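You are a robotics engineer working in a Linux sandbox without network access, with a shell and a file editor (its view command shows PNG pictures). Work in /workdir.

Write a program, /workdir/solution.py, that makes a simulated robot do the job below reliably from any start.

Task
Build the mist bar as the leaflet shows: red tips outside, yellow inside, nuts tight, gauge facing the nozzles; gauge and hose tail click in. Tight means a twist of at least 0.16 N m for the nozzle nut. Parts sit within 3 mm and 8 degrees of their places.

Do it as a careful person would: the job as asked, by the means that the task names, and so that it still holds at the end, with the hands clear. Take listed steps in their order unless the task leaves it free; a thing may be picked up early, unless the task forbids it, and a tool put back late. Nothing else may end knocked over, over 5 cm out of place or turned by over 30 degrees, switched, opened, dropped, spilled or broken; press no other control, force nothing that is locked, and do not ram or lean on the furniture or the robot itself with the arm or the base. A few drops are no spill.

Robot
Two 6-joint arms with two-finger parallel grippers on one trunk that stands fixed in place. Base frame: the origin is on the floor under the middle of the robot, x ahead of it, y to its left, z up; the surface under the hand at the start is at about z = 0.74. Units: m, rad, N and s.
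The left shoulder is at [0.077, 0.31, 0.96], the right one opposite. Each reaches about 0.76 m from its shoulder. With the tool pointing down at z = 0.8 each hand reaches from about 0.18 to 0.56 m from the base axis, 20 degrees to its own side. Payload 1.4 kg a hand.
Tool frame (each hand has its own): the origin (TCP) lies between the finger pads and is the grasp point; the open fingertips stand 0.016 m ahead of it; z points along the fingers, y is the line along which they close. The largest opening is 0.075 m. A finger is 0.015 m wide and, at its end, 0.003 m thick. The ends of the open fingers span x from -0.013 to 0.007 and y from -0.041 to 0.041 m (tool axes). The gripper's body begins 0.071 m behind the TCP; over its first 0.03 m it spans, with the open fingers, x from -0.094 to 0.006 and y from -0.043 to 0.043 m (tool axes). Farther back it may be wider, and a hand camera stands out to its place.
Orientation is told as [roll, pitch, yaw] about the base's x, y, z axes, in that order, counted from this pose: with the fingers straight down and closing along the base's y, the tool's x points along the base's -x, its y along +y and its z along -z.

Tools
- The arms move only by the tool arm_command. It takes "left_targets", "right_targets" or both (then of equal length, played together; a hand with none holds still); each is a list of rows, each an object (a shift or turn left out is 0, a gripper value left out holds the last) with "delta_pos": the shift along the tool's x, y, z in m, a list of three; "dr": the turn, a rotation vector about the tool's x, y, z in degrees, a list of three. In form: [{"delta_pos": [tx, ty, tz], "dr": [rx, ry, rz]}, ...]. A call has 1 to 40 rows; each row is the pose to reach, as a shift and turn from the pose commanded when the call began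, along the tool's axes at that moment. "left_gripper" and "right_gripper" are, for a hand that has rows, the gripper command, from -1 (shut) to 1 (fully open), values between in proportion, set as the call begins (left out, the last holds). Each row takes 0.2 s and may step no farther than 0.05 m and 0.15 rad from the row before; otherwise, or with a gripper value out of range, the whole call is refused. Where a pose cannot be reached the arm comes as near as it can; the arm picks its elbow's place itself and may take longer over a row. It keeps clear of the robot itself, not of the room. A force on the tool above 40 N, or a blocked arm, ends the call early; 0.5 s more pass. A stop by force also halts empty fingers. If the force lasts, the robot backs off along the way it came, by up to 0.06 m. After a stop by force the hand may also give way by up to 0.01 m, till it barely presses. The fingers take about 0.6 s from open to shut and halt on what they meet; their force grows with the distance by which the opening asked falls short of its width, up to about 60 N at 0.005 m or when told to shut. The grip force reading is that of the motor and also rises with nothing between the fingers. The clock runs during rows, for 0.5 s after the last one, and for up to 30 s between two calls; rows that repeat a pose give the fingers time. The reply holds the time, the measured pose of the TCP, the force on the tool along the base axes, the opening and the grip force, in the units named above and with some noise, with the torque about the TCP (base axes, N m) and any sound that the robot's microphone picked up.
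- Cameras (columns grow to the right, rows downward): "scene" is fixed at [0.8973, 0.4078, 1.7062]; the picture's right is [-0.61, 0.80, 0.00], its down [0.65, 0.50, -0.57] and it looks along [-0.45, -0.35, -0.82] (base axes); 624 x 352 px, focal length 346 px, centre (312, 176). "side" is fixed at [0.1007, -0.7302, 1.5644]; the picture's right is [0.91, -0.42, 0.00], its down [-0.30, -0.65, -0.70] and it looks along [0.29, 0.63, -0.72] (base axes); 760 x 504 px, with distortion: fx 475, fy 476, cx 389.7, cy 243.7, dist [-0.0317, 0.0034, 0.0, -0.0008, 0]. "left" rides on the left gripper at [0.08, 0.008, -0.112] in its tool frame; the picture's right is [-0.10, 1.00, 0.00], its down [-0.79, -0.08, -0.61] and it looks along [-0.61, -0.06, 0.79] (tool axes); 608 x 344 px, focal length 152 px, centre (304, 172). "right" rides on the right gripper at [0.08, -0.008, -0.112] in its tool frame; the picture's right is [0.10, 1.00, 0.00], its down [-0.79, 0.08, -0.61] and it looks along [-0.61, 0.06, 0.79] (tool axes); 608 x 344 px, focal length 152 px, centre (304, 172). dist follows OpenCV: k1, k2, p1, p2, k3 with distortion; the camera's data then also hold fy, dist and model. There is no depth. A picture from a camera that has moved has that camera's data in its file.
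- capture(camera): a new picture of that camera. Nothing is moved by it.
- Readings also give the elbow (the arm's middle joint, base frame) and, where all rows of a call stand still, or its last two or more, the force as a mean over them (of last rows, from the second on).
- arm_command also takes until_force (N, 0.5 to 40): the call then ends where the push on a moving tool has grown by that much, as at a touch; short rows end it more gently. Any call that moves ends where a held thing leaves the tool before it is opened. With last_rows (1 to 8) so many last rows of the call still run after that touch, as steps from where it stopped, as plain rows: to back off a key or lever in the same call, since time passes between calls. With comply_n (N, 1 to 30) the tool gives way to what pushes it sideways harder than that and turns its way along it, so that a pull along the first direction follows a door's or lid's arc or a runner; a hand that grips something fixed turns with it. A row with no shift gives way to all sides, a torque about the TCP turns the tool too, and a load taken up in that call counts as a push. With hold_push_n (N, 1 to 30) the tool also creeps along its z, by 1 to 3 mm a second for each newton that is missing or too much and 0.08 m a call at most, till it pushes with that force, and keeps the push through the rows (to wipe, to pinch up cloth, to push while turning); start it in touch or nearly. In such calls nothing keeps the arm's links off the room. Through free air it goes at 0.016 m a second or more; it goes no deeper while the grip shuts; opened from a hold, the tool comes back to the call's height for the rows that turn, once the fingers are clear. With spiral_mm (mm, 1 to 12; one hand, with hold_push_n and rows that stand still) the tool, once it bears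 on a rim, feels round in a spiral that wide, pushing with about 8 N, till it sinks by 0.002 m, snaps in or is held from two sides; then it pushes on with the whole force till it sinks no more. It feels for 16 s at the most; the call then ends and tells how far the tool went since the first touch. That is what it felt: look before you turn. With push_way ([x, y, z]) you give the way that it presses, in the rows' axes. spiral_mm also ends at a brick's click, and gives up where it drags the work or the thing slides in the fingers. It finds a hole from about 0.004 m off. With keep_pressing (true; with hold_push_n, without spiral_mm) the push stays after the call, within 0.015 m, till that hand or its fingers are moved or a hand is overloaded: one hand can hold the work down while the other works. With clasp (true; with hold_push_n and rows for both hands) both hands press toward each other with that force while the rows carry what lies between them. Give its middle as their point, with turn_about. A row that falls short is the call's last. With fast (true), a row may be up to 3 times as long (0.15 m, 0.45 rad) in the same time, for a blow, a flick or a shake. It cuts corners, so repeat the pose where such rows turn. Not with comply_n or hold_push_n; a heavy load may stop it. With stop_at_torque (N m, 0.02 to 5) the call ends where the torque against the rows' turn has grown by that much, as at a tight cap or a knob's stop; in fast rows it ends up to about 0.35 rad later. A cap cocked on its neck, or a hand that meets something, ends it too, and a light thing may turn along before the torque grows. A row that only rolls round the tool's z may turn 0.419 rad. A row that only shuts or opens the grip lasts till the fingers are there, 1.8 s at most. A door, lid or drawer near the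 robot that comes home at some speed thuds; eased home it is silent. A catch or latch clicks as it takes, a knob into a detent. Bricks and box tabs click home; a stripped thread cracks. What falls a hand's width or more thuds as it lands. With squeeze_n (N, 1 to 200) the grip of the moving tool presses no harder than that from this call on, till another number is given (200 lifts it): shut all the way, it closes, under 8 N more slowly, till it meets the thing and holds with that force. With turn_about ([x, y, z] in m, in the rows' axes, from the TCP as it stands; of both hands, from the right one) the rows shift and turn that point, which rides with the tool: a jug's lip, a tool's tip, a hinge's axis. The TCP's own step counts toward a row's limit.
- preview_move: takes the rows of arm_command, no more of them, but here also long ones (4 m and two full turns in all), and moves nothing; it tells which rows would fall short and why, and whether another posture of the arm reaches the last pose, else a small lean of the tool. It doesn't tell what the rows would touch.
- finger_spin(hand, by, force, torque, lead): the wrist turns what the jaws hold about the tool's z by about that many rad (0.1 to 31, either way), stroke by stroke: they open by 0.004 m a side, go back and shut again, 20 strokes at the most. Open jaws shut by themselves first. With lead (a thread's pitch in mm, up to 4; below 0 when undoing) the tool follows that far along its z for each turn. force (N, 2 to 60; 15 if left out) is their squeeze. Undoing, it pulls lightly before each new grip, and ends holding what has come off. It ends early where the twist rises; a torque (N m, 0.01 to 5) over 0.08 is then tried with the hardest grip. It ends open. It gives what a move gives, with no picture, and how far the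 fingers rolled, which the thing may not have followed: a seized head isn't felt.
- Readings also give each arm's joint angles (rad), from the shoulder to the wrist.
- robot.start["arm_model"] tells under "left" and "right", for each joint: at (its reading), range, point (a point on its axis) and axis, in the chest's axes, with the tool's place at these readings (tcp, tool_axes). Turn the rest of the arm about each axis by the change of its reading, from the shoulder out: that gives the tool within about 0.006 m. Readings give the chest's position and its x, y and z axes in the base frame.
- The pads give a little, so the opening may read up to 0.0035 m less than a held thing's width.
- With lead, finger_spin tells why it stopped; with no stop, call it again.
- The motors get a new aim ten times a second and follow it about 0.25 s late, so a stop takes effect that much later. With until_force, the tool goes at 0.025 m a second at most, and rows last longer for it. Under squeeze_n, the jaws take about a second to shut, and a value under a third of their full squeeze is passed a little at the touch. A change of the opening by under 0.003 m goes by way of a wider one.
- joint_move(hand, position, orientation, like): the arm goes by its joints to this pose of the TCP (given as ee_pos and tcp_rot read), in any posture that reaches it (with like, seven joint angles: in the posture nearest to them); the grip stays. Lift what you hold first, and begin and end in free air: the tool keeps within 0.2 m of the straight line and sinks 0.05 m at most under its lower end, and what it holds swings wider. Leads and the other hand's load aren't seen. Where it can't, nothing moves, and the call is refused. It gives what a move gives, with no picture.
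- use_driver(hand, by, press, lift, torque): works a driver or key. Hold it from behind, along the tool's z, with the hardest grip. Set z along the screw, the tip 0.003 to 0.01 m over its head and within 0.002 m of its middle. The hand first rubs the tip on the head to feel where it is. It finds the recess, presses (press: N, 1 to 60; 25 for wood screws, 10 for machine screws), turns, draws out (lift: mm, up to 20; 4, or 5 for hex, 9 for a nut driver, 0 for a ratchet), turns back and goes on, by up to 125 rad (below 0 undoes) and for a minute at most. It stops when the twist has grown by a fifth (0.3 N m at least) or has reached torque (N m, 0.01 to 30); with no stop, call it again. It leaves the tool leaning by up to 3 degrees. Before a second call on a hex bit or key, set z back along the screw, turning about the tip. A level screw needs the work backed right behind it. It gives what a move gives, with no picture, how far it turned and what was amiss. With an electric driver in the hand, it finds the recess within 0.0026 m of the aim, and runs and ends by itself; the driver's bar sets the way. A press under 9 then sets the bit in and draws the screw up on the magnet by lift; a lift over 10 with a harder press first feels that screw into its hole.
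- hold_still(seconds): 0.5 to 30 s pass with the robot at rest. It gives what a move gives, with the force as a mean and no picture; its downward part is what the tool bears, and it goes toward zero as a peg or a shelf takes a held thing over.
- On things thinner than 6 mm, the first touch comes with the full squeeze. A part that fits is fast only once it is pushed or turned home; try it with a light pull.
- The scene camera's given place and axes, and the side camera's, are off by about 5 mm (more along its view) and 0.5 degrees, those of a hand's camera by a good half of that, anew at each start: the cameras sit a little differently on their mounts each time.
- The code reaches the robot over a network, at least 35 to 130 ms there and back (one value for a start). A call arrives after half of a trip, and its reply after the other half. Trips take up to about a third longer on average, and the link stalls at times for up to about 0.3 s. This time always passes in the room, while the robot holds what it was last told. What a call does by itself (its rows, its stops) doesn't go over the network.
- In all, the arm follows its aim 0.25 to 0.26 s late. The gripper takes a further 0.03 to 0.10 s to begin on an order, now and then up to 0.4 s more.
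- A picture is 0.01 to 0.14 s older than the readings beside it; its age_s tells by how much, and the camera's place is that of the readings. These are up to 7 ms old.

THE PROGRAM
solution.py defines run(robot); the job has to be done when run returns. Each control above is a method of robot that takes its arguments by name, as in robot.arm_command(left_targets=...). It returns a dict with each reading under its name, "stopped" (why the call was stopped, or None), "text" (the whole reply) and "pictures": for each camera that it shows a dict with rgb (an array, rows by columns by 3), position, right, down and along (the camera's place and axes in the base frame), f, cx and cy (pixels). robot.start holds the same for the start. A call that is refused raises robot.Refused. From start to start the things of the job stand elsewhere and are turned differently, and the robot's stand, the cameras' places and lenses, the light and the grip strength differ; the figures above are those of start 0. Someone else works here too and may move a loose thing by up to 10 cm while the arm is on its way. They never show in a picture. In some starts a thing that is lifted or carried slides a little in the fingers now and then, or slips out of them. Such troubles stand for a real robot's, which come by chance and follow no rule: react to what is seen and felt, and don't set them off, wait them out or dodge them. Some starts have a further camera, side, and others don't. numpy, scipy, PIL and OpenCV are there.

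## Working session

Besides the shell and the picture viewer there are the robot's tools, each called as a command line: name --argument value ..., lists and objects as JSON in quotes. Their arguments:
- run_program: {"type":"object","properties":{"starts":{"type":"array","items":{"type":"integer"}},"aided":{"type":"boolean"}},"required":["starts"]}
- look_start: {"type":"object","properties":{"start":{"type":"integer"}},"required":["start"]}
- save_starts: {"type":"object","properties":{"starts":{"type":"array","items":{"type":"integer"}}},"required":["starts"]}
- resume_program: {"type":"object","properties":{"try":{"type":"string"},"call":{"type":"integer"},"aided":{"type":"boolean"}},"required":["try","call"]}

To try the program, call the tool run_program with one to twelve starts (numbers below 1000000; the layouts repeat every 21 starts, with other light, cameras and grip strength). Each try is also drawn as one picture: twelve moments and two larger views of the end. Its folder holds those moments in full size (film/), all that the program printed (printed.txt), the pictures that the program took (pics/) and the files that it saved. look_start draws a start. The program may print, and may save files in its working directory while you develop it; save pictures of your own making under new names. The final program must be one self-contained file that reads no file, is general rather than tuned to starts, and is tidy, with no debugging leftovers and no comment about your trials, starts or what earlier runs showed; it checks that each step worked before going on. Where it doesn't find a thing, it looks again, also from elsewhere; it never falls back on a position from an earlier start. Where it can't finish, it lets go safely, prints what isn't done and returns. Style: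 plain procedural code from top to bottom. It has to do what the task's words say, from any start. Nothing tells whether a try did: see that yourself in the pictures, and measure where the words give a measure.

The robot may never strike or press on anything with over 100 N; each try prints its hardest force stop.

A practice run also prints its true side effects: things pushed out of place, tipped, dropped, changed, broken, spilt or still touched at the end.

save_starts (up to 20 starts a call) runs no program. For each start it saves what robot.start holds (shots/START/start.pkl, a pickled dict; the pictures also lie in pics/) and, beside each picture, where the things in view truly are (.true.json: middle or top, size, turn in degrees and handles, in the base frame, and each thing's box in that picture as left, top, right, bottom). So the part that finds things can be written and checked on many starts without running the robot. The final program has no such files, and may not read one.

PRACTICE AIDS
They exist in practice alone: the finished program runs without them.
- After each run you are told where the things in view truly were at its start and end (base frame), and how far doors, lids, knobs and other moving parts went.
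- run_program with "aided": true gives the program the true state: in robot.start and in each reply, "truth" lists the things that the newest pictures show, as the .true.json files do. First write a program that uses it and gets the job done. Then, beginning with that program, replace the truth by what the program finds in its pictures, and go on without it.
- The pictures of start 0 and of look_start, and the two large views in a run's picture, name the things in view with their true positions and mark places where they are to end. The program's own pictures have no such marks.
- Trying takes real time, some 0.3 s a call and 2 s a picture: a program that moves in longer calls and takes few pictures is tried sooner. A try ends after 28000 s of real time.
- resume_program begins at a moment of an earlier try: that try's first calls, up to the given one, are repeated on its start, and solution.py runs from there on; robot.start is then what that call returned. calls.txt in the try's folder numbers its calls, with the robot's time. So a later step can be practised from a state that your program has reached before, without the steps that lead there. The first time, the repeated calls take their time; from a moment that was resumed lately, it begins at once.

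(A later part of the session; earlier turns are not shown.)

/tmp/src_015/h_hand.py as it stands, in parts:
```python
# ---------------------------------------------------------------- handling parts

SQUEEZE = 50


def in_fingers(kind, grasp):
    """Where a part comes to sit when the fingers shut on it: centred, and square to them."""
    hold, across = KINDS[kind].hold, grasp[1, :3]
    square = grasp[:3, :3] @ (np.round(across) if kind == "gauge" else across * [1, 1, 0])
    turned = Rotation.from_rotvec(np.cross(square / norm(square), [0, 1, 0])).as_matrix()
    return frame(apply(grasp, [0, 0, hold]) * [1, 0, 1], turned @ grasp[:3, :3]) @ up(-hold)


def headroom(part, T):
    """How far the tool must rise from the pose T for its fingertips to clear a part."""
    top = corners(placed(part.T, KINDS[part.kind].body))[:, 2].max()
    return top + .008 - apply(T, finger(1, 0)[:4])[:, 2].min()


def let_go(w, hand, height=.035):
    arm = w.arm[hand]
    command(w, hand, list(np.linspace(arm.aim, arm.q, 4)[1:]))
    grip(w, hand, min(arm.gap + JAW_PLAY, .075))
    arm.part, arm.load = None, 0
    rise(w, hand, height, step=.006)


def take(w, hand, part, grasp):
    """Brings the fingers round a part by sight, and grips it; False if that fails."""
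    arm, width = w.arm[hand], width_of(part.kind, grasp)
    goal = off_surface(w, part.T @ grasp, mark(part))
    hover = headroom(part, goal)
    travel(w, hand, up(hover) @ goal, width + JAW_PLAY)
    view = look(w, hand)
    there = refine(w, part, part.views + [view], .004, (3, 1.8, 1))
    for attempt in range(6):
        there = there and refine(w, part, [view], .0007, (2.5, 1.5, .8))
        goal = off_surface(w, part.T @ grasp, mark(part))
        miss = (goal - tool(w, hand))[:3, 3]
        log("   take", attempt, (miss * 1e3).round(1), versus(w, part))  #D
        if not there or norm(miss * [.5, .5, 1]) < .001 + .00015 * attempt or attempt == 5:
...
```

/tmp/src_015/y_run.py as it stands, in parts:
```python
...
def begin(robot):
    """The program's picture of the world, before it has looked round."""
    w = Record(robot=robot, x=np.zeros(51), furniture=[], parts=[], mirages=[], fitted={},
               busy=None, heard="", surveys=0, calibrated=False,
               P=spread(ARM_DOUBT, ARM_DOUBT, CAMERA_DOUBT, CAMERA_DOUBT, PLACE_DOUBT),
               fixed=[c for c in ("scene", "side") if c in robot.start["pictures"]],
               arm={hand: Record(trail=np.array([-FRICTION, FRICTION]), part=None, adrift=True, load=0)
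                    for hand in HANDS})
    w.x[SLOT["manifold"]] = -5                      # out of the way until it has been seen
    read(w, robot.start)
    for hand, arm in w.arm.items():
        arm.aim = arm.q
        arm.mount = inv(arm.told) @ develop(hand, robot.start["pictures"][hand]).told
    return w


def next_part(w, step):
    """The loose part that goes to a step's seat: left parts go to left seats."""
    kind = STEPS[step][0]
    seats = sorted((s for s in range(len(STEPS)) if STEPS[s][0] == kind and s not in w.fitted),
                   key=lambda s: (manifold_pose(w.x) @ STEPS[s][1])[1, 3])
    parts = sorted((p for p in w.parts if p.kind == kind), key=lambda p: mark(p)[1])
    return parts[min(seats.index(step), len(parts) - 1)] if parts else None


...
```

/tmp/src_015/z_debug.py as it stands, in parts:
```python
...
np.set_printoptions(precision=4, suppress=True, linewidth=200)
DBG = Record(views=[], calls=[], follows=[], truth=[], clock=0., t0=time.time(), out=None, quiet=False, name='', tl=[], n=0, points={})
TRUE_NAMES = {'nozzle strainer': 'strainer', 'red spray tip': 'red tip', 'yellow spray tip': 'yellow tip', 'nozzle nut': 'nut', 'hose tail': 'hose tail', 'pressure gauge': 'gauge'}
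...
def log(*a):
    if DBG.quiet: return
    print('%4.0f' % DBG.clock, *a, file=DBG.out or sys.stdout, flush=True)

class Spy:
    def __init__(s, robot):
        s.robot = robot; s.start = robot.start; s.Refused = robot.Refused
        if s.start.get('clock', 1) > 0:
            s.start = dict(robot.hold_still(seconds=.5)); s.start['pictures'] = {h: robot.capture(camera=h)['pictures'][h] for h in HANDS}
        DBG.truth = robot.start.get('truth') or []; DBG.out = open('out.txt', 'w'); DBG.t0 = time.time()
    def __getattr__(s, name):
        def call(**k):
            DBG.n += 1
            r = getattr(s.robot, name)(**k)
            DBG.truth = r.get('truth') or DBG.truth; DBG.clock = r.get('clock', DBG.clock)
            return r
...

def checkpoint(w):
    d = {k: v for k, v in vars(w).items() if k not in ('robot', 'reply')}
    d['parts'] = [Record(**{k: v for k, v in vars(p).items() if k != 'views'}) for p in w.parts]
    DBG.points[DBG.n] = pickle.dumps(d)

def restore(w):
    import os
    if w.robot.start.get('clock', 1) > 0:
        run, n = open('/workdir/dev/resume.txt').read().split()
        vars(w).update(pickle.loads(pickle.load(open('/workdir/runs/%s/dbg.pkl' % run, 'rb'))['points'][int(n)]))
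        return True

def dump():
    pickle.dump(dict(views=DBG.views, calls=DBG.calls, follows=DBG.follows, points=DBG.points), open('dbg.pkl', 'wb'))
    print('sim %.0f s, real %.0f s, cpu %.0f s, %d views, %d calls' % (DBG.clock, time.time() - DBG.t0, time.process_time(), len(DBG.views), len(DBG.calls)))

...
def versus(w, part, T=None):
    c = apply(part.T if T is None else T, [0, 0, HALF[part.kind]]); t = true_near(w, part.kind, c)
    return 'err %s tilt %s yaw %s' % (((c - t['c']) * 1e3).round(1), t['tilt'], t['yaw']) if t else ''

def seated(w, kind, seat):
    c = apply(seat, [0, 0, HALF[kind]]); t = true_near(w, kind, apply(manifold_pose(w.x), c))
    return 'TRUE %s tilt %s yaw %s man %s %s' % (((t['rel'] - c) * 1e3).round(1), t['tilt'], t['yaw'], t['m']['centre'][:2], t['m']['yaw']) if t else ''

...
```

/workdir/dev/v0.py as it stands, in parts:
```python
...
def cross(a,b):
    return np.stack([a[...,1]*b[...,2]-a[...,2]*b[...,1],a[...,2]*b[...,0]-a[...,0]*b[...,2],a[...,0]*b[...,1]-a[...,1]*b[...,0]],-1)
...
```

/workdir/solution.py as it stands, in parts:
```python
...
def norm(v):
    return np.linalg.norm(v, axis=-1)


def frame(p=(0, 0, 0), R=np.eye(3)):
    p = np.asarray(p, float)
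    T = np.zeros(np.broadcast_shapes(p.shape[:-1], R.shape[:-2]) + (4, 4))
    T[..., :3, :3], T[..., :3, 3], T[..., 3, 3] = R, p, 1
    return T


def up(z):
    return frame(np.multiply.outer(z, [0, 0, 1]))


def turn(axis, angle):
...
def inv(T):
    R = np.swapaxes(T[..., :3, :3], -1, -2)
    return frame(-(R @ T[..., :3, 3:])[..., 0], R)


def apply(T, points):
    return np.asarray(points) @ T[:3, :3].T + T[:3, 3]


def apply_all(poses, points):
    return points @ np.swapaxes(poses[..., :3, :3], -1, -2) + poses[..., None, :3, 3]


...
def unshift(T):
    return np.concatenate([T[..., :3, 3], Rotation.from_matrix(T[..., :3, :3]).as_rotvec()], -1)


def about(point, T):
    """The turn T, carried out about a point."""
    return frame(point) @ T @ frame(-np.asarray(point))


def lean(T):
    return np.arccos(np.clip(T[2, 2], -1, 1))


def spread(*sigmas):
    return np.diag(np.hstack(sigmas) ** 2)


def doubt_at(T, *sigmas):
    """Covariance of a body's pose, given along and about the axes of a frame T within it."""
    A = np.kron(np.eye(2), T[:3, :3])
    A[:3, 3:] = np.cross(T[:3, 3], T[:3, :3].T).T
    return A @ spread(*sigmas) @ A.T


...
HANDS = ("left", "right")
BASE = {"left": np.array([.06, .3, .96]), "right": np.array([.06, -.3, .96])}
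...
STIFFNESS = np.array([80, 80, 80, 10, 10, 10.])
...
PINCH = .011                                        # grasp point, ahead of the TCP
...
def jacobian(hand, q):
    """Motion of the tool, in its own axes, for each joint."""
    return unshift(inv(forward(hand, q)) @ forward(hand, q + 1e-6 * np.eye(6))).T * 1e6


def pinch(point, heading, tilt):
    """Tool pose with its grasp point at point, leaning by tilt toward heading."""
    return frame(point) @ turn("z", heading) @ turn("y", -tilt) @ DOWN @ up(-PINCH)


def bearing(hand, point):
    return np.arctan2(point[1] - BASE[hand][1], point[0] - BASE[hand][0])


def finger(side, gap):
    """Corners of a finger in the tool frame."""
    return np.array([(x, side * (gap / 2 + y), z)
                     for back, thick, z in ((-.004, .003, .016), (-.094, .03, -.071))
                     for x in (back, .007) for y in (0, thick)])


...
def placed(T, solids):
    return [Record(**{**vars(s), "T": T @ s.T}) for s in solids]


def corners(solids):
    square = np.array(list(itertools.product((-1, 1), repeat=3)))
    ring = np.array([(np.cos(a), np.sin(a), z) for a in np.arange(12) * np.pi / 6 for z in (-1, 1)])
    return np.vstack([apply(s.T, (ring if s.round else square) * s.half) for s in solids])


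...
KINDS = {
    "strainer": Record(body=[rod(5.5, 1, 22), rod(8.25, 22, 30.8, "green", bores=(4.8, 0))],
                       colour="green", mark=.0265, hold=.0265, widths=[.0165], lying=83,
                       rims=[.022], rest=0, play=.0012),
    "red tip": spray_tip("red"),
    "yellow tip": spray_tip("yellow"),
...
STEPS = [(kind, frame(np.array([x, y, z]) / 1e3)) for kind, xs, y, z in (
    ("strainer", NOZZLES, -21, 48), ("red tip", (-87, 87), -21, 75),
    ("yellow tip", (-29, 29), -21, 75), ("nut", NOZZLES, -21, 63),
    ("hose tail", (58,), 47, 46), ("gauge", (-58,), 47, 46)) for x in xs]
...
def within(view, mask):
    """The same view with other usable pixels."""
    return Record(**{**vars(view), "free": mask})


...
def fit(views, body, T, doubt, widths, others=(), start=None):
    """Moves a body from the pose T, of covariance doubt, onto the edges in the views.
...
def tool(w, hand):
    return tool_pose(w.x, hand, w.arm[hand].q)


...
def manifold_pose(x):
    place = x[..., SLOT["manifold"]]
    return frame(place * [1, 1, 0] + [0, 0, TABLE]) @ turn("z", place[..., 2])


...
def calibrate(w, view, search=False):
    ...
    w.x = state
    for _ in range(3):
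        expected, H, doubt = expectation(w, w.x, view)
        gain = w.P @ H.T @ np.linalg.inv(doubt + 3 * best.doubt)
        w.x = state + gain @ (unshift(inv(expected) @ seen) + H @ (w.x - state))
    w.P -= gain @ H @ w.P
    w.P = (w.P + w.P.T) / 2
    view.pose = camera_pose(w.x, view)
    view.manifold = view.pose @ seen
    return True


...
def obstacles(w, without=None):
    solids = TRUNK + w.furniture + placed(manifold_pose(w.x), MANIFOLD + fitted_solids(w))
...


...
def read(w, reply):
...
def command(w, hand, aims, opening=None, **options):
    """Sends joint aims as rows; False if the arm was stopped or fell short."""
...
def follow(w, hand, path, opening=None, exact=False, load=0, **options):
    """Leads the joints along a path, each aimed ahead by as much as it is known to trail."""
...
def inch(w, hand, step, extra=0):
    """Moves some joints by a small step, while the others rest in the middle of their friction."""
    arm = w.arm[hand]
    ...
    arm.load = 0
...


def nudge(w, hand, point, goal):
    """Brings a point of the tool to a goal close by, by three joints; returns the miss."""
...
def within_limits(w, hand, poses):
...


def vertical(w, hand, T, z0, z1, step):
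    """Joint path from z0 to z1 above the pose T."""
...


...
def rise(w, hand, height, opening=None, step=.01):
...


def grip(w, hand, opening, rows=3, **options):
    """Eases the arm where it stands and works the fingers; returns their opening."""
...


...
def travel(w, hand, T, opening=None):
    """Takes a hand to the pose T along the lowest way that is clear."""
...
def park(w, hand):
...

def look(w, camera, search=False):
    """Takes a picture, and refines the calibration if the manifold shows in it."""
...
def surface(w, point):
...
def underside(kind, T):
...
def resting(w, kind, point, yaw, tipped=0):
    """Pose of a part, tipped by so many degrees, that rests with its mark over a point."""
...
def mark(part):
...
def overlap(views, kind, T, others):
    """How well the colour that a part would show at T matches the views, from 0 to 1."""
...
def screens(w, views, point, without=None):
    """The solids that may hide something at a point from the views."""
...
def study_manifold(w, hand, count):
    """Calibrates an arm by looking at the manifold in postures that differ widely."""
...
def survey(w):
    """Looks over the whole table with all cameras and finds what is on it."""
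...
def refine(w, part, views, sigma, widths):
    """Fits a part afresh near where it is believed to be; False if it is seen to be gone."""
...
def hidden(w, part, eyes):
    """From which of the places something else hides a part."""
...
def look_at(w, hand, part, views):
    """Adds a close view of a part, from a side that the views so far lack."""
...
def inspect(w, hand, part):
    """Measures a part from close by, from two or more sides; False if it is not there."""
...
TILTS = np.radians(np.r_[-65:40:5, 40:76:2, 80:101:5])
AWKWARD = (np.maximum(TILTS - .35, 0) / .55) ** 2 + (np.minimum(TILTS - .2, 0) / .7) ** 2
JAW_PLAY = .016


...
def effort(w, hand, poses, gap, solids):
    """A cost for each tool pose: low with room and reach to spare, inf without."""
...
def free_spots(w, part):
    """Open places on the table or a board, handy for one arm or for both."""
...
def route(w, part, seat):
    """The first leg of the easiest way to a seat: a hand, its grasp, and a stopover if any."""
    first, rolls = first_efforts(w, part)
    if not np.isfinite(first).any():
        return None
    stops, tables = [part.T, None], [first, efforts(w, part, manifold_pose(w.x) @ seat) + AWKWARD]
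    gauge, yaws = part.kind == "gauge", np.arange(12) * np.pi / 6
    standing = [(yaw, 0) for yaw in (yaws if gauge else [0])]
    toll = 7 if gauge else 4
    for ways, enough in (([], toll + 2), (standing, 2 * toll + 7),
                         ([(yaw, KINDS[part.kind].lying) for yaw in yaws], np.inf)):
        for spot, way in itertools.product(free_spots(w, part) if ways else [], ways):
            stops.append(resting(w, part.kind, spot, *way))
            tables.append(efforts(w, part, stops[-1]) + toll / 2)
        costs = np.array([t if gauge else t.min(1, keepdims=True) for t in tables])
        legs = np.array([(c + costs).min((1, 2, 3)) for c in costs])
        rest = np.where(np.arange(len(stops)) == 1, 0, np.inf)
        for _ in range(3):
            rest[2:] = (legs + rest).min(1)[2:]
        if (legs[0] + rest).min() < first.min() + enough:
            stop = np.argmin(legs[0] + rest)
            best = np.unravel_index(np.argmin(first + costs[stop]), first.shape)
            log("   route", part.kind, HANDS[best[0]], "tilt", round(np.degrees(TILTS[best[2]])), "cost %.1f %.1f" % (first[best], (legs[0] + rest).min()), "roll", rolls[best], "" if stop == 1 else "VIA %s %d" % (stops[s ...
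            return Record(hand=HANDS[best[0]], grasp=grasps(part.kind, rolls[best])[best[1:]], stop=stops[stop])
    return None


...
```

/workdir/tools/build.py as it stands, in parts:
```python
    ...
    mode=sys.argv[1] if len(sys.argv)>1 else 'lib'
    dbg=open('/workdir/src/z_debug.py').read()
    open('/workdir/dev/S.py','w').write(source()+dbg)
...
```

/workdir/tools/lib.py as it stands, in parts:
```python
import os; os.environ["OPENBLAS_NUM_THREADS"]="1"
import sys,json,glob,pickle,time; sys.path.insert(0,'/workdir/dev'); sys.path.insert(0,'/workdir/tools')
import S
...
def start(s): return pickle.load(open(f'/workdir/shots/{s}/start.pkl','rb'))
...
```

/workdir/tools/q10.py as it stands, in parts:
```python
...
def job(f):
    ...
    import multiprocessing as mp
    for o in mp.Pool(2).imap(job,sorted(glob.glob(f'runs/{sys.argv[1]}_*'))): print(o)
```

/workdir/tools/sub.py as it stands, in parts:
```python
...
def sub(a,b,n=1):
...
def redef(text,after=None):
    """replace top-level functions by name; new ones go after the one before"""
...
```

View /workdir/v/a.png

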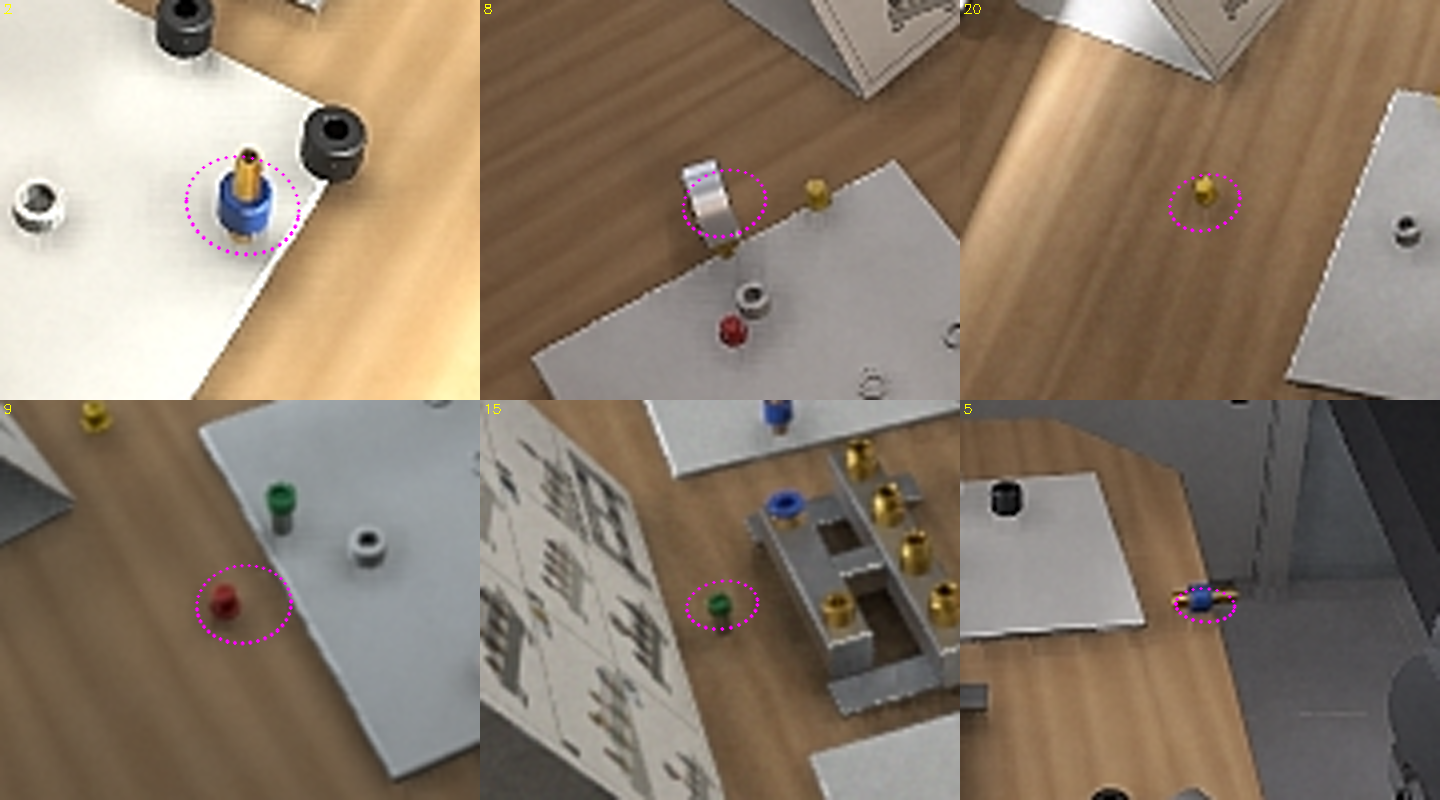

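```bash
cd /workdir; cat > /tmp/e2.py <<'E'
import sys;sys.path.insert(0,'/workdir/tools')
from sub import *
redef('''
def grasps(kind, slant=0):
    """Tool poses in a part's frame, by side and tilt.

    Slanted grasps are shallower and reach farther; the part turns square as the fingers shut."""
    count, axis, short = (4, "x", .013) if kind == "gauge" else (36, "z", .0025)
    sides = np.linspace(0, 2 * np.pi, count, endpoint=False)
    return (pinch([0, 0, KINDS[kind].hold], sides[:, None], TILTS) @ up(-short * bool(slant))
            @ about([0, 0, PINCH], turn(axis, slant)))


def width_of(kind, grasp):
    """How wide a part is between the fingers of the tool at the pose grasp in its frame."""
    return KINDS[kind].widths[-1 if abs(grasp[0, 1]) > .8 else 0]


def opening_for(kind, width):
    return min(width + (.028 if kind == "gauge" else .016), .075)


def off_surface(poses, level, gap):
    """The poses, raised as far as keeps the open fingertips above a level."""
    lowest = apply_all(poses, np.vstack([finger(side, gap)[:4] for side in (-1, 1)]))[..., 2].min(-1)
    return up(np.maximum(level + .0005 - lowest, 0)) @ poses


def level_under(w, kind, T):
    """The height of the surface under a part, corrected by where the part is seen to rest."""
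    level = surface(w, apply(T, [0, 0, KINDS[kind].hold]))
    return level + np.clip(underside(kind, T) - level, -.002, .002)


def efforts(w, part, T, slant=0):
    """The cost of each grasp of a part at the pose T, by hand, side and tilt."""
    widths, solids, poses = KINDS[part.kind].widths, obstacles(w, part), T @ grasps(part.kind, slant)
    cost, askew = np.full((2,) + poses.shape[:2], np.inf), poses[..., 2, 1] ** 2
    for (i, hand), (k, width) in itertools.product(enumerate(HANDS), enumerate(widths[:1 if slant else 2])):
        gap = opening_for(part.kind, width)
        lifted = off_surface(poses, level_under(w, part.kind, T), gap)
        lift = (lifted - poses)[..., 2, 3]
        some = ((lift < .008) & (askew < .25 + .4 * abs(slant))
                & (np.arange(len(poses)) % len(widths) == k)[:, None])
        cost[i, some] = (400 * lift + 20 * askew)[some] + effort(w, hand, lifted[some], gap, solids)
    return cost


def first_efforts(w, part):
    """The cost of each grasp of a part where it is, and the slant that goes with it."""
    slants, tables = np.array([0, -.2, .2, -.35, .35, -.5, .5, -.65, .65, -.8, .8, -.9, .9]), []
    for slant in slants:
        poses, cost = part.T @ grasps(part.kind, slant), efforts(w, part, part.T, slant)
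        for i, hand in enumerate(HANDS):
            cost[i] += 2 * hidden(w, part, (poses @ w.arm[hand].mount)[..., :3, 3])
        for hand, T in part.troubles:
            unlike = norm(norm(poses[..., :3, :3] - T[:3, :3]))
            cost[HANDS.index(hand)] += 1.5 * np.exp(-(unlike / .5) ** 2)
        tables.append(cost + 2 * bool(slant) + 6 * abs(slant))
        if tables[0].min() < 4:
            break
    return np.min(tables, 0), slants[np.argmin(tables, 0)]
''','route')
sub("first, rolls = first_efforts","first, slants = first_efforts")
sub('"roll", rolls[best]','"slant", slants[best]')
sub("grasps(part.kind, rolls[best])","grasps(part.kind, slants[best])")
sub("JAW_PLAY = .016\n","")
open('/workdir/src/h_hand.py','w').write('''# ---------------------------------------------------------------- handling parts

SQUEEZE = 50
FIRM_TWIST = .27                                    # N m, well beyond what counts as tight


def in_fingers(kind, grasp):
    """Where a part comes to sit when the fingers shut on it: centred, and square to them."""
    hold, across = KINDS[kind].hold, grasp[1, :3] * [1, 1, 0]
    if kind == "gauge":
        across[int(abs(across[0]) > .8)] = 0
    square = grasp[:3, :3] @ across
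    turned = Rotation.align_vectors([[0, 1, 0]], [square / norm(square)])[0].as_matrix()
    return frame(apply(grasp, [0, 0, hold]) * [1, 0, 1], turned @ grasp[:3, :3]) @ up(-hold)


def headroom(part, T, gap):
    """How far the tool must rise from the pose T for its fingertips to clear a part."""
    top = corners(placed(part.T, KINDS[part.kind].body))[:, 2].max()
    return (off_surface(T, top + .008, gap) - T)[2, 3]


def holds(w, hand):
    arm = w.arm[hand]
    return arm.part is not None and arm.gap > .003


def let_go(w, hand, opening):
    """Eases the arm, opens the fingers and draws them straight up."""
    arm = w.arm[hand]
    command(w, hand, list(np.linspace(arm.aim, arm.q, 4)[1:]))
    grip(w, hand, opening)
    arm.part = None
    rise(w, hand, .035, step=.006)


def take(w, hand, part, grasp):
    """Brings the fingers round a part by sight, and grips it; False if that fails."""
    arm, width = w.arm[hand], width_of(part.kind, grasp)
    part.opening = opening_for(part.kind, width)
    goal = off_surface(part.T @ grasp, level_under(w, part.kind, part.T), part.opening)
    hover = headroom(part, goal, part.opening)
    travel(w, hand, up(hover) @ goal, part.opening)
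    view = look(w, hand)
    there = refine(w, part, part.views + [view], .004, (3, 1.8, 1))
    for attempt in range(4):
        there = there and refine(w, part, [view], .001, (2.5, 1.5, .8))
        goal = off_surface(part.T @ grasp, level_under(w, part.kind, part.T), part.opening)
        miss = (goal - tool(w, hand))[:3, 3]
        log("   take", attempt, (miss * 1e3).round(1), versus(w, part))  #D
        if not there or norm(miss) < .005 or attempt == 3:
            break
        follow(w, hand, vertical(w, hand, goal, -miss[2], .001, .004), exact=True)
        view = look(w, hand)
    there = there and nudge(w, hand, [0, 0, PINCH], apply(goal, [0, 0, PINCH])) < .004
    for squeeze in (6, SQUEEZE):
        part.grasp = part.taken = in_fingers(part.kind, inv(tool(w, hand)) @ part.T)
        there = there and abs(grip(w, hand, 0, 5, squeeze_n=squeeze) - width) < .0025
        log("   gap", arm.gap, w.reply[hand + "_finger_force"], (apply(inv(part.taken), [0, 0, PINCH]) * 1e3).round(1))  #D
    if there:
        arm.part = part
    else:
        grip(w, hand, part.opening)
        rise(w, hand, hover)
    return there


def regard(w, hand, search=False):
    """Takes a picture and measures in it how the held part sits in the fingers."""
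    part, view = w.arm[hand].part, look(w, hand, search)
    views, T = [within(view, view.bare)], tool(w, hand)
    others = screens(w, views, apply(T, [0, 0, .03]))
    sight = inv(part.taken) @ up(PINCH) @ turn("y", -.58)
    firm, slid = (fit(views, KINDS[part.kind].body, T @ part.taken,
                      doubt_at(sight, move, .0005, move / 2, .01, swing, .01), widths, others)
                  for move, swing, widths in ((.0014, .012, (3, 1.8, 1, .7)), (.003, .15, (4, 3, 1.8, 1, .7))))
    log("   held %.2f %.2f %.2f" % (firm.score, slid.score, overlap(views, part.kind, firm.T, others)), *[(unshift(inv(T @ part.taken @ sight) @ f.T @ sight) * 1e3).round(1)[[0, 1, 2, 4]] for f in (firm, slid)], w.arm[hand].gap, "SLID" * int(slid.score > firm.score + .1), versus(w, part, firm.T))  #D
    part.grasp = inv(T) @ firm.T
    if slid.score > firm.score + .1:
        part.grasp = part.taken = inv(T) @ slid.T
    return view


def bring(w, hand, places, height):
    """Carries the held part to a height over the handiest of the places; returns its index."""
    part = w.arm[hand].part
    poses = places @ inv(part.grasp)
    levels = np.array([surface(w, point) for point in places[:, :3, 3]])
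    cost = effort(w, hand, off_surface(poses, levels, part.opening), part.opening, obstacles(w))
    cost += 20 * poses[:, 2, 1] ** 2 + 2 * (1 - places[:, 2, 2]) + norm((poses - tool(w, hand))[:, :3, 3])
    best = np.argmin(cost)
    log("   bring cost %.1f" % cost[best])  #D
    for _ in range(3 if np.isfinite(cost[best]) else 0):
        if holds(w, hand) and travel(w, hand, up(height) @ poses[best]) and holds(w, hand):
            return best
    return None


def spins(kind):
    """The turns about its own axis that make no difference to a part."""
    return turn("z", np.arange(1 if kind == "gauge" else 48) * np.pi / 24)


def set_down(w, hand, places):
    """Puts the held part down at one of the places; False if it cannot be brought there."""
    part = w.arm[hand].part
    if bring(w, hand, places, .02) is None:
        return False
    regard(w, hand)
    best, height = bring(w, hand, places, .012), .012
    if best is None:
        return False
    part.T, part.upright = places[best], lean(places[best]) < .1
    goal = part.T @ inv(part.grasp)
    for aim in np.arange(-.003, -.014, -.002):
        moved = follow(w, hand, vertical(w, hand, goal, height, aim, .0025))
        height = (tool(w, hand) - goal)[2, 3]
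        log("   lower", round(aim * 1e3, 1), round(height * 1e3, 1))  #D
        if not moved or height > aim + .003:
            break
    let_go(w, hand, part.opening)
    w.parts.append(part)
    log("   set down", versus(w, part))  #D
    return True


def put_aside(w, hand):
    """Frees a hand: what it holds goes to an open place, standing if the grasp allows."""
    part = w.arm[hand].part
    ways = itertools.product(np.arange(8) * np.pi / 4, (0, KINDS[part.kind].lying))
    places = np.vstack([resting(w, part.kind, spot, *way) @ spins(part.kind)[::3]
                        for way, spot in itertools.product(ways, free_spots(w, part))])
    if not any(set_down(w, hand, places) for _ in range(2)):
        log("   LOST", part.kind, w.arm[hand].gap)  #D
        let_go(w, hand, part.opening)


def push(w, hand, force):
    """Bears straight down on the held part, so that it may slide; returns how far it sank."""
    arm, T = w.arm[hand], tool(w, hand)
    wrench = -force * np.r_[T[2, :3], np.cross(arm.part.grasp[:3, 3], T[2, :3])]
    arm.load = arm.aim - arm.q
    follow(w, hand, vertical(w, hand, T, 0, -.001, .002), exact=True,
           load=jacobian(hand, arm.q).T @ wrench / STIFFNESS)
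    log("     push", force, ((tool(w, hand) - T)[:3, 3] * 1e3).round(1), w.heard)  #D
    return (T - tool(w, hand))[2, 3]


def foot_over(w, hand, seat):
    """Where the held part's foot is seen, from its seat; None if the part is gone."""
    if not holds(w, hand):
        return None
    view = regard(w, hand, True)
    manifold = manifold_pose(w.x) if view.manifold is None else view.manifold
    return (tool(w, hand) @ w.arm[hand].part.grasp - manifold @ seat)[:3, 3]


def hover(w, hand, seat, aim):
    """Brings the held part's foot, upright, to a place just over its seat; False if it cannot."""
    arm, part = w.arm[hand], w.arm[hand].part
    for _ in range(4):
        held, port = tool(w, hand) @ part.grasp, manifold_pose(w.x) @ seat
        if arm.adrift or lean(held) > .07 or norm((held - port)[:3, 3] - aim) > .01:
            if bring(w, hand, port @ spins(part.kind), aim[2] + .004) is None:
                return False
        foot = foot_over(w, hand, seat)
        if foot is None:
            return False
        log("   dip aim", (aim * 1e3).round(1), "foot", (foot * 1e3).round(1), seated(w, part.kind, seat))  #D
        held = tool(w, hand) @ part.grasp
        if lean(held) < .07 and norm(foot - aim) < .01:
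            nudge(w, hand, part.grasp[:3, 3], held[:3, 3] + aim - foot)
            return True
    return False


def feel_in(w, hand, seat):
    """Dips the held part at its port till it enters; False if it does not.

    One camera leaves the part's place uncertain, most of all along the line of sight.  A
    cloud of possible errors is weighed by how deep each dip went, and tells where to dip next."""
    arm, part, random = w.arm[hand], w.arm[hand].part, np.random.default_rng(0)
    spec, top = KINDS[part.kind], max(KINDS[part.kind].rims) + .003
    regard(w, hand)
    if bring(w, hand, manifold_pose(w.x) @ seat @ spins(part.kind), top + .006) is None:
        return False
    sight = tool(w, hand)[:3, :3] @ (part.grasp - arm.mount)[:3, 3]
    errors = random.standard_t(4, (1500, 5)) @ np.vstack(
        [.0011 * sight / norm(sight), .0008 * sight / norm(sight) * [1, 1, 0], .0004 * np.eye(3)])
    close = np.exp(-(norm(errors[:, None, :2] - errors[:, :2]) / spec.play) ** 2)
    weights, enough = np.ones(len(errors)), min(.0028, (min(spec.rims) - spec.rest) / 2)
    for dip in range(12):
        if not hover(w, hand, seat, np.r_[-errors[np.argmax(close @ weights), :2], top]):
            break
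        slope = tool(w, hand)[2, :3] @ jacobian(hand, arm.q)[:3, 1]
        inch(w, hand, -.006 / slope * np.eye(6)[1])
        if len(spec.rims) > 1:
            follow(w, hand, vertical(w, hand, tool(w, hand), 0, -np.ptp(spec.rims), .002))
        for force in (2, 3.5):
            push(w, hand, force)
        foot = foot_over(w, hand, seat)
        if foot is None:
            break
        fits = .02 + .96 / (1 + (norm((foot + errors)[:, :2]) / spec.play) ** 6)
        depth = min(spec.rims) - foot[2] - errors[:, 2]
        sunk = 1 / (1 + np.exp(np.minimum((enough - depth) / .0004, 50)))
        log("       foot", dip, (foot * 1e3).round(1), "in %.2f" % np.average(sunk, weights=weights), seated(w, part.kind, seat))  #D
        if np.average(sunk, weights=weights) > .6 and norm(foot[:2]) < .007:
            return True
        weights *= (1 - .7 * fits) * (1.1 - sunk)
        rise(w, hand, max(top + .001 - foot[2], .003), step=.003)
    rise(w, hand, .03)
    return False


def press_home(w, hand):
    """Pushes the held part down, harder and harder, until it clicks."""
    force = 3
    for _ in range(20):
        if "snap" in w.heard or force > 20 or w.arm[hand].adrift:
            break
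        if push(w, hand, force) < .001:
            force += 3
    return "snap" in w.heard


def is_seated(w, hand, kind, seat):
    """Checks from two sides or more that a part is at its seat."""
    part, views = Record(kind=kind), [look(w, hand, True)]
    for _ in range(3):
        part.T = manifold_pose(w.x) @ seat
        look_at(w, hand, part, views)
        port = manifold_pose(w.x) @ seat
        for view in views:
            if view.manifold is not None:
                view.pose = manifold_pose(w.x) @ view.on_manifold
        others = screens(w, views, mark(part))
        found = fit(views, KINDS[kind].body, port, spread(.002, .002, .003, .08, .08, .1), (3, 1.8, .8), others)
        off, share = unshift(inv(port) @ found.T), overlap(views, kind, found.T, others)
        log("   seated? %.2f %.2f" % (found.score, share), (off * 1e3).round(1), seated(w, kind, seat))  #D
        if share + found.score > .75 and norm(off[:3]) < .002 and norm(off[3:]) < .13:
            return True
    return False


def widest_stroke(w, seat):
    """The hand and the tool poses for the longest clockwise stroke at a nut."""
    point, best = apply(manifold_pose(w.x) @ seat, [0, 0, .016]), (-np.inf, None, None)
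    solids = [s for s in obstacles(w) if norm((s.T[:3, 3] - point)[:2]) > .002]
    for hand, tilt in itertools.product(HANDS, np.radians(np.arange(10, 71, 5))):
        poses = pinch(point, bearing(hand, point) - np.radians(np.arange(-70, 71, 7)), tilt) @ up(.004)
        good = effort(w, hand, poses, opening_for("nut", .028), solids) < 3.2
        for usable, group in itertools.groupby(range(len(poses)), good.__getitem__):
            arc = poses[list(group)]
            worth = len(arc) - 7 * abs(tilt - .35) - norm(point - BASE[hand])
            if usable and len(arc) > 2 and worth > best[0]:
                best = worth, hand, arc
    log("   stroke", best[1], len(best[2]), round(180 - np.degrees(lean(best[2][0]))))  #D
    return best[1:]


def stroke(w, hand, path, twists, rows):
    """Grips a nut and turns it along a path, so many rows at a time; True once it is tight.

    twists gathers the torque readings; their median is the joints' own friction."""
    grip(w, hand, 0, 4, squeeze_n=SQUEEZE)
    strain, rest = np.zeros(1), path[1:]
    while rest and abs(w.arm[hand].gap - .028) < .002:
        count = 1 if strain[-1] > .1 else rows
        moved, rest = follow(w, hand, rest[:count]), rest[count:]
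        twists.append(w.reply[hand + "_torque"][2])
        strain = np.array(twists[-6:]) - np.median(twists + [.07] * 8)
        log("     twist", len(rest), twists[-1], w.arm[hand].gap, w.reply[hand + "_ft_force"], w.heard)  #D
        if not moved:
            break
        if strain[-1] > FIRM_TWIST or (strain > .15).sum() == 6:
            return True
    return False


def tighten(w, seat):
    """Screws a nut down stroke by stroke, until it is home and has taken a firm twist."""
    twists, wide = [], opening_for("nut", .028)
    for _ in range(10):
        (hand, arc), planned = widest_stroke(w, seat), manifold_pose(w.x)
        if hand is None:
            break
        travel(w, hand, up(.035) @ arc[0], wide)
        if look(w, hand, True).manifold is None or np.abs(manifold_pose(w.x) - planned).max() > .01:
            study_manifold(w, hand, 1)
            continue
        arc = manifold_pose(w.x) @ inv(planned) @ arc
        approach = vertical(w, hand, arc[0], .035, .003, .006)
        for _ in range(4):
            path = within_limits(w, hand, up(.003 - min(w.turned, 19) * .00024) @ arc)
            follow(w, hand, approach + path[:1], exact=True)
            before = tool(w, hand)
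            tight = stroke(w, hand, path, twists, 3 if w.turned + .122 * len(path) > 16.5 else len(path))
            w.turned -= unshift(tool(w, hand) @ inv(before))[5]
            log("   turned", round(np.degrees(w.turned)), tight)  #D
            if tight or w.arm[hand].adrift or abs(w.arm[hand].gap - .028) > .002:
                break
            grip(w, hand, wide, 2)
            approach = path[:0:-1]
        let_go(w, hand, wide)
        if tight and is_seated(w, hand, "nut", seat):
            return True
    return False


''')
s=open('/workdir/src/y_run.py').read()
s=s[:s.index('def next_part')].replace('heard="", surveys','heard="", turned=None, surveys')+'''def candidates(w, step):
    """The loose parts that may go to a step's seat; left parts are best for left seats."""
    kind = STEPS[step][0]
    seats = sorted((s for s in range(len(STEPS)) if STEPS[s][0] == kind and s not in w.fitted),
                   key=lambda s: (manifold_pose(w.x) @ STEPS[s][1])[1, 3])
    parts = sorted((p for p in w.parts if p.kind == kind), key=lambda p: mark(p)[1])
    port = (manifold_pose(w.x) @ STEPS[step][1])[:2, 3]
    costs = [abs(i - seats.index(step)) + .6 * len(p.troubles) - 9 * (norm(mark(p)[:2] - port) < .03)
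             for i, p in enumerate(parts)]
    return [parts[i] for i in np.argsort(costs)]


def pick_up(w, part, seat):
    """Inspects a part, plans its way to a seat and lifts it; returns the plan, or None."""
    seen_by = []
    while True:
        plan = route(w, part, seat)
        hand = plan.hand if plan else min(HANDS, key=lambda h: norm(mark(part) - BASE[h]))
        if seen_by[-1:] == [hand] or len(seen_by) > 2:
            break
        seen_by.append(hand)
        if not inspect(w, hand, part):
            log("   GONE", part.kind, mark(part))  #D
            w.mirages.append((part.kind, mark(part)))
            survey(w)
            return None
    if plan is None or not take(w, hand, part, plan.grasp):
        log("   NOT TAKEN", plan is None)  #D
        part.troubles.append((hand, part.T @ plan.grasp if plan else part.T))
        return None
    w.parts = [p for p in w.parts if p is not part]
    rise(w, hand, .025, step=.007)
    return plan


def insert(w, step):
    """Makes one try at putting a step's part into its port, or brings it a leg nearer."""
    (kind, seat), parts = STEPS[step], candidates(w, step)
    if not parts:
        w.mirages = w.mirages[w.surveys % 2:]
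        survey(w)
        return False
    part = parts[0]
    plan = pick_up(w, part, seat)
    if plan is None:
        return False
    hand, w.heard = plan.hand, ""
    if plan.stop is not None and set_down(w, hand, plan.stop @ spins(kind)):
        return False
    entered = holds(w, hand) and feel_in(w, hand, seat)
    if holds(w, hand) and not entered:
        put_aside(w, hand)
        return False
    if entered and kind in ("hose tail", "gauge"):
        press_home(w, hand)
    let_go(w, hand, part.opening)
    if is_seated(w, hand, kind, seat @ up(KINDS[kind].rest)):
        return True
    log("   NOT SEATED")  #D
    part.T, part.upright = manifold_pose(w.x) @ seat @ up(min(KINDS[kind].rims)), False
    if entered and inspect(w, hand, part):
        w.parts.append(part)
    else:
        survey(w)
    return False


def work_on(w, step):
    """Makes one try at a step of the leaflet, and notes it as fitted once that is checked."""
    kind, seat = STEPS[step]
    log("STEP", step, kind, "call", DBG.n); checkpoint(w)  #D
    if w.turned is None and insert(w, step):
        w.turned = 0
    if w.turned is not None and (kind != "nut" or tighten(w, seat)):
        w.fitted[step], w.turned = (kind, seat), None


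def run(robot):
    robot = Spy(robot)  #D
    w = begin(robot)
    restore(w)  #D
    for hand in HANDS:
        park(w, hand)
    for step in range(len(STEPS)):
        for _ in range(12):
            if step not in w.fitted:
                work_on(w, step)
        if step not in w.fitted:
            print("Not done:", ", ".join(kind for kind, _ in STEPS[step:]))
            break
    for hand in HANDS:
        park(w, hand)
'''
open('/workdir/src/y_run.py','w').write(s)
s=open('/workdir/src/z_debug.py').read()
s=s.replace("            DBG.n += 1\n","            DBG.n += 1\n            if DBG.clock - DBG.begun > DBG.cap or DBG.clock - DBG.progress > 600: raise TimeoutError\n")
s=s.replace("n=0, points={})","n=0, points={}, cap=2300, begun=0, progress=0, step=-1)")
s=s.replace("DBG.t0 = time.time()\n    def __get","DBG.t0 = time.time(); DBG.begun = DBG.progress = robot.start.get('clock', 0)\n    def __get")
s=s.replace("def checkpoint(w):\n","def checkpoint(w):\n    if len(w.fitted) > DBG.step: DBG.step, DBG.progress = len(w.fitted), max(DBG.clock, DBG.begun)\n")
s=s.replace("        return True\n","        for arm in w.arm.values(): arm.adrift = True\n    DBG.w = w\n")
s+='''
def run(robot, job=run):
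    try: job(robot)
    except TimeoutError: print('TIMEOUT')
    except Exception: traceback.print_exc(file=sys.stdout)
    print('fitted', len(DBG.w.fitted)); dump()
'''
open('/workdir/src/z_debug.py','w').write(s)
sub("    view.manifold = view.pose @ seen\n","    view.manifold, view.on_manifold = view.pose @ seen, inv(seen)\n")
E
python /tmp/e2.py; python tools/build.py debug; python -m pyflakes solution.py 2>&1 | head; grep -n "JAW_PLAY\|off_surface(w" solution.py; python -c "
import scipy;print(scipy.__version__)
from scipy.spatial.transform import Rotation as R
print(R.align_vectors([[0,1,0]],[[0,.8,.6]])[0].as_rotvec(),R.align_vectors([[0,1,0]],[[0,1,0]])[0].as_rotvec())"; sed -i "s|sorted(glob.glob(f'runs/{sys.argv\[1\]}_\*'))|[f'runs/{sys.argv[1]}_start{k}' for k in sys.argv[2:]]|" tools/q10.py; python tools/q10.py 011 8 16 20 9
```

```text
python3.13: No module named pyflakes
1.16.1
[-0.64350111  0.          0.        ] [0. 0. 0.]
start8 14 bx -1.0 s:l20/0.1 s:r30/0.3 s:l56/1.7 s:l66/14.1R0.5 r:l52/2.0 r:l54/12.0R-0.35 y:l20/0.2 y:l54/2.2 n:l20/0.2 n:l20/0.2 n:r20/0.1 n:r10/0.4 h:l20/0.1 g:l64/10.7R-0.5 15
start16 14 bx -11.0 s:r20/0.1 s:l44/0.8 s:l40/0.7 s:l52/2.2 r:r30/0.6 r:l30/0.5 y:r25/0.2 y:l58/15.0R0.65 n:r30/0.6 n:r15/0.2 n:r20/0.2 n:r25/0.4 h:r15/0.1 g:l50/1.3 9
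start20 14 bx 4.0 s:l25/0.2 s:l20/0.2 s:l20/0.1 s:l20/0.1 r:l20/0.2 r:l25/0.7 y:l25/0.8 y:l64/24.6R0.9 n:l25/0.2 n:l25/0.2 n:l40/0.7 n:r58/5.5 h:r44/0.8 g:l15/2.8 10
start9 14 bx -2.0 s:r35/0.4 s:r15/0.2 s:l54/6.6 s:l25/0.2 r:r-25/12.1R-0.2 r:l25/0.3 y:r15/0.1 y:r20/0.2 n:r5/0.3 n:r10/0.2 n:r10/0.1 n:r10/0.2 h:r15/0.1 g:l46/1.6 16
```

```bash
cd /workdir && ls && ls src tools dev runs && wc -l src/* && cat tools/build.py
```

```text
dev
pics
runs
shots
solution.py
src
start0
tools
v
dev:
S.py
__pycache__
cal.pkl
m_env.py
m_fric.py
m_nudge.py
m_survey.py
m_tip.py
v0.py
x0.py
x1.py

runs:
003_start0
004_start0
005_start0
005_start1
005_start3
006_start3
007_start0
007_start1
007_start3
008_start0
008_start3
009_start0
010_start0
010_start1
010_start3
011_start0
011_start10
011_start12
011_start14
011_start16
011_start17
011_start2
011_start20
011_start3
011_start5
011_start8
011_start9
012_start1
012_start14
013_start1
013_start14
013_start15
014_start14
015_start1
015_start14
015_start15
015_start3
016_start1
016_start14
016_start3
017_start0

src:
a_base.py
b_shapes.py
c_see.py
d_calib.py
e_move.py
f_survey.py
g_plan.py
h_hand.py
y_run.py
z_debug.py

tools:
build.py
common.py
crop.py
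dips.py
fr.py
g
lib.py
mock0.py
mont.py
pv.py
q1.py
q10.py
q11.py
q12.py
q13.py
q14.py
q15.py
q16.py
q17.py
q18.py
q19.py
q2.py
q20.py
q21.py
q3.py
q4.py
q5.py
q6.py
q7.py
q8.py
q9.py
sub.py
t1.py
t2.py
t3.py
t4.py
t5.py
t6.py
t7.py
t8.py
  143 src/a_base.py
   97 src/b_shapes.py
  177 src/c_see.py
  157 src/d_calib.py
  256 src/e_move.py
  201 src/f_survey.py
  271 src/g_plan.py
  310 src/h_hand.py
  110 src/y_run.py
   89 src/z_debug.py
 1811 total
import glob,sys,re
def source(debug=True):
    s=''.join(open(f).read() for f in sorted(glob.glob('/workdir/src/[a-y]_*.py')))
    if not debug: s=''.join(l for l in s.splitlines(True) if not l.rstrip().endswith('#D'))
    return s.rstrip()+'\n'
if __name__=='__main__':
    mode=sys.argv[1] if len(sys.argv)>1 else 'lib'
    dbg=open('/workdir/src/z_debug.py').read()
    open('/workdir/dev/S.py','w').write(source()+dbg)
    if mode=='final': open('/workdir/solution.py','w').write(source(False))
    elif mode!='lib': open('/workdir/solution.py','w').write(source()+dbg+(open(mode).read() if mode!='debug' else ''))
```

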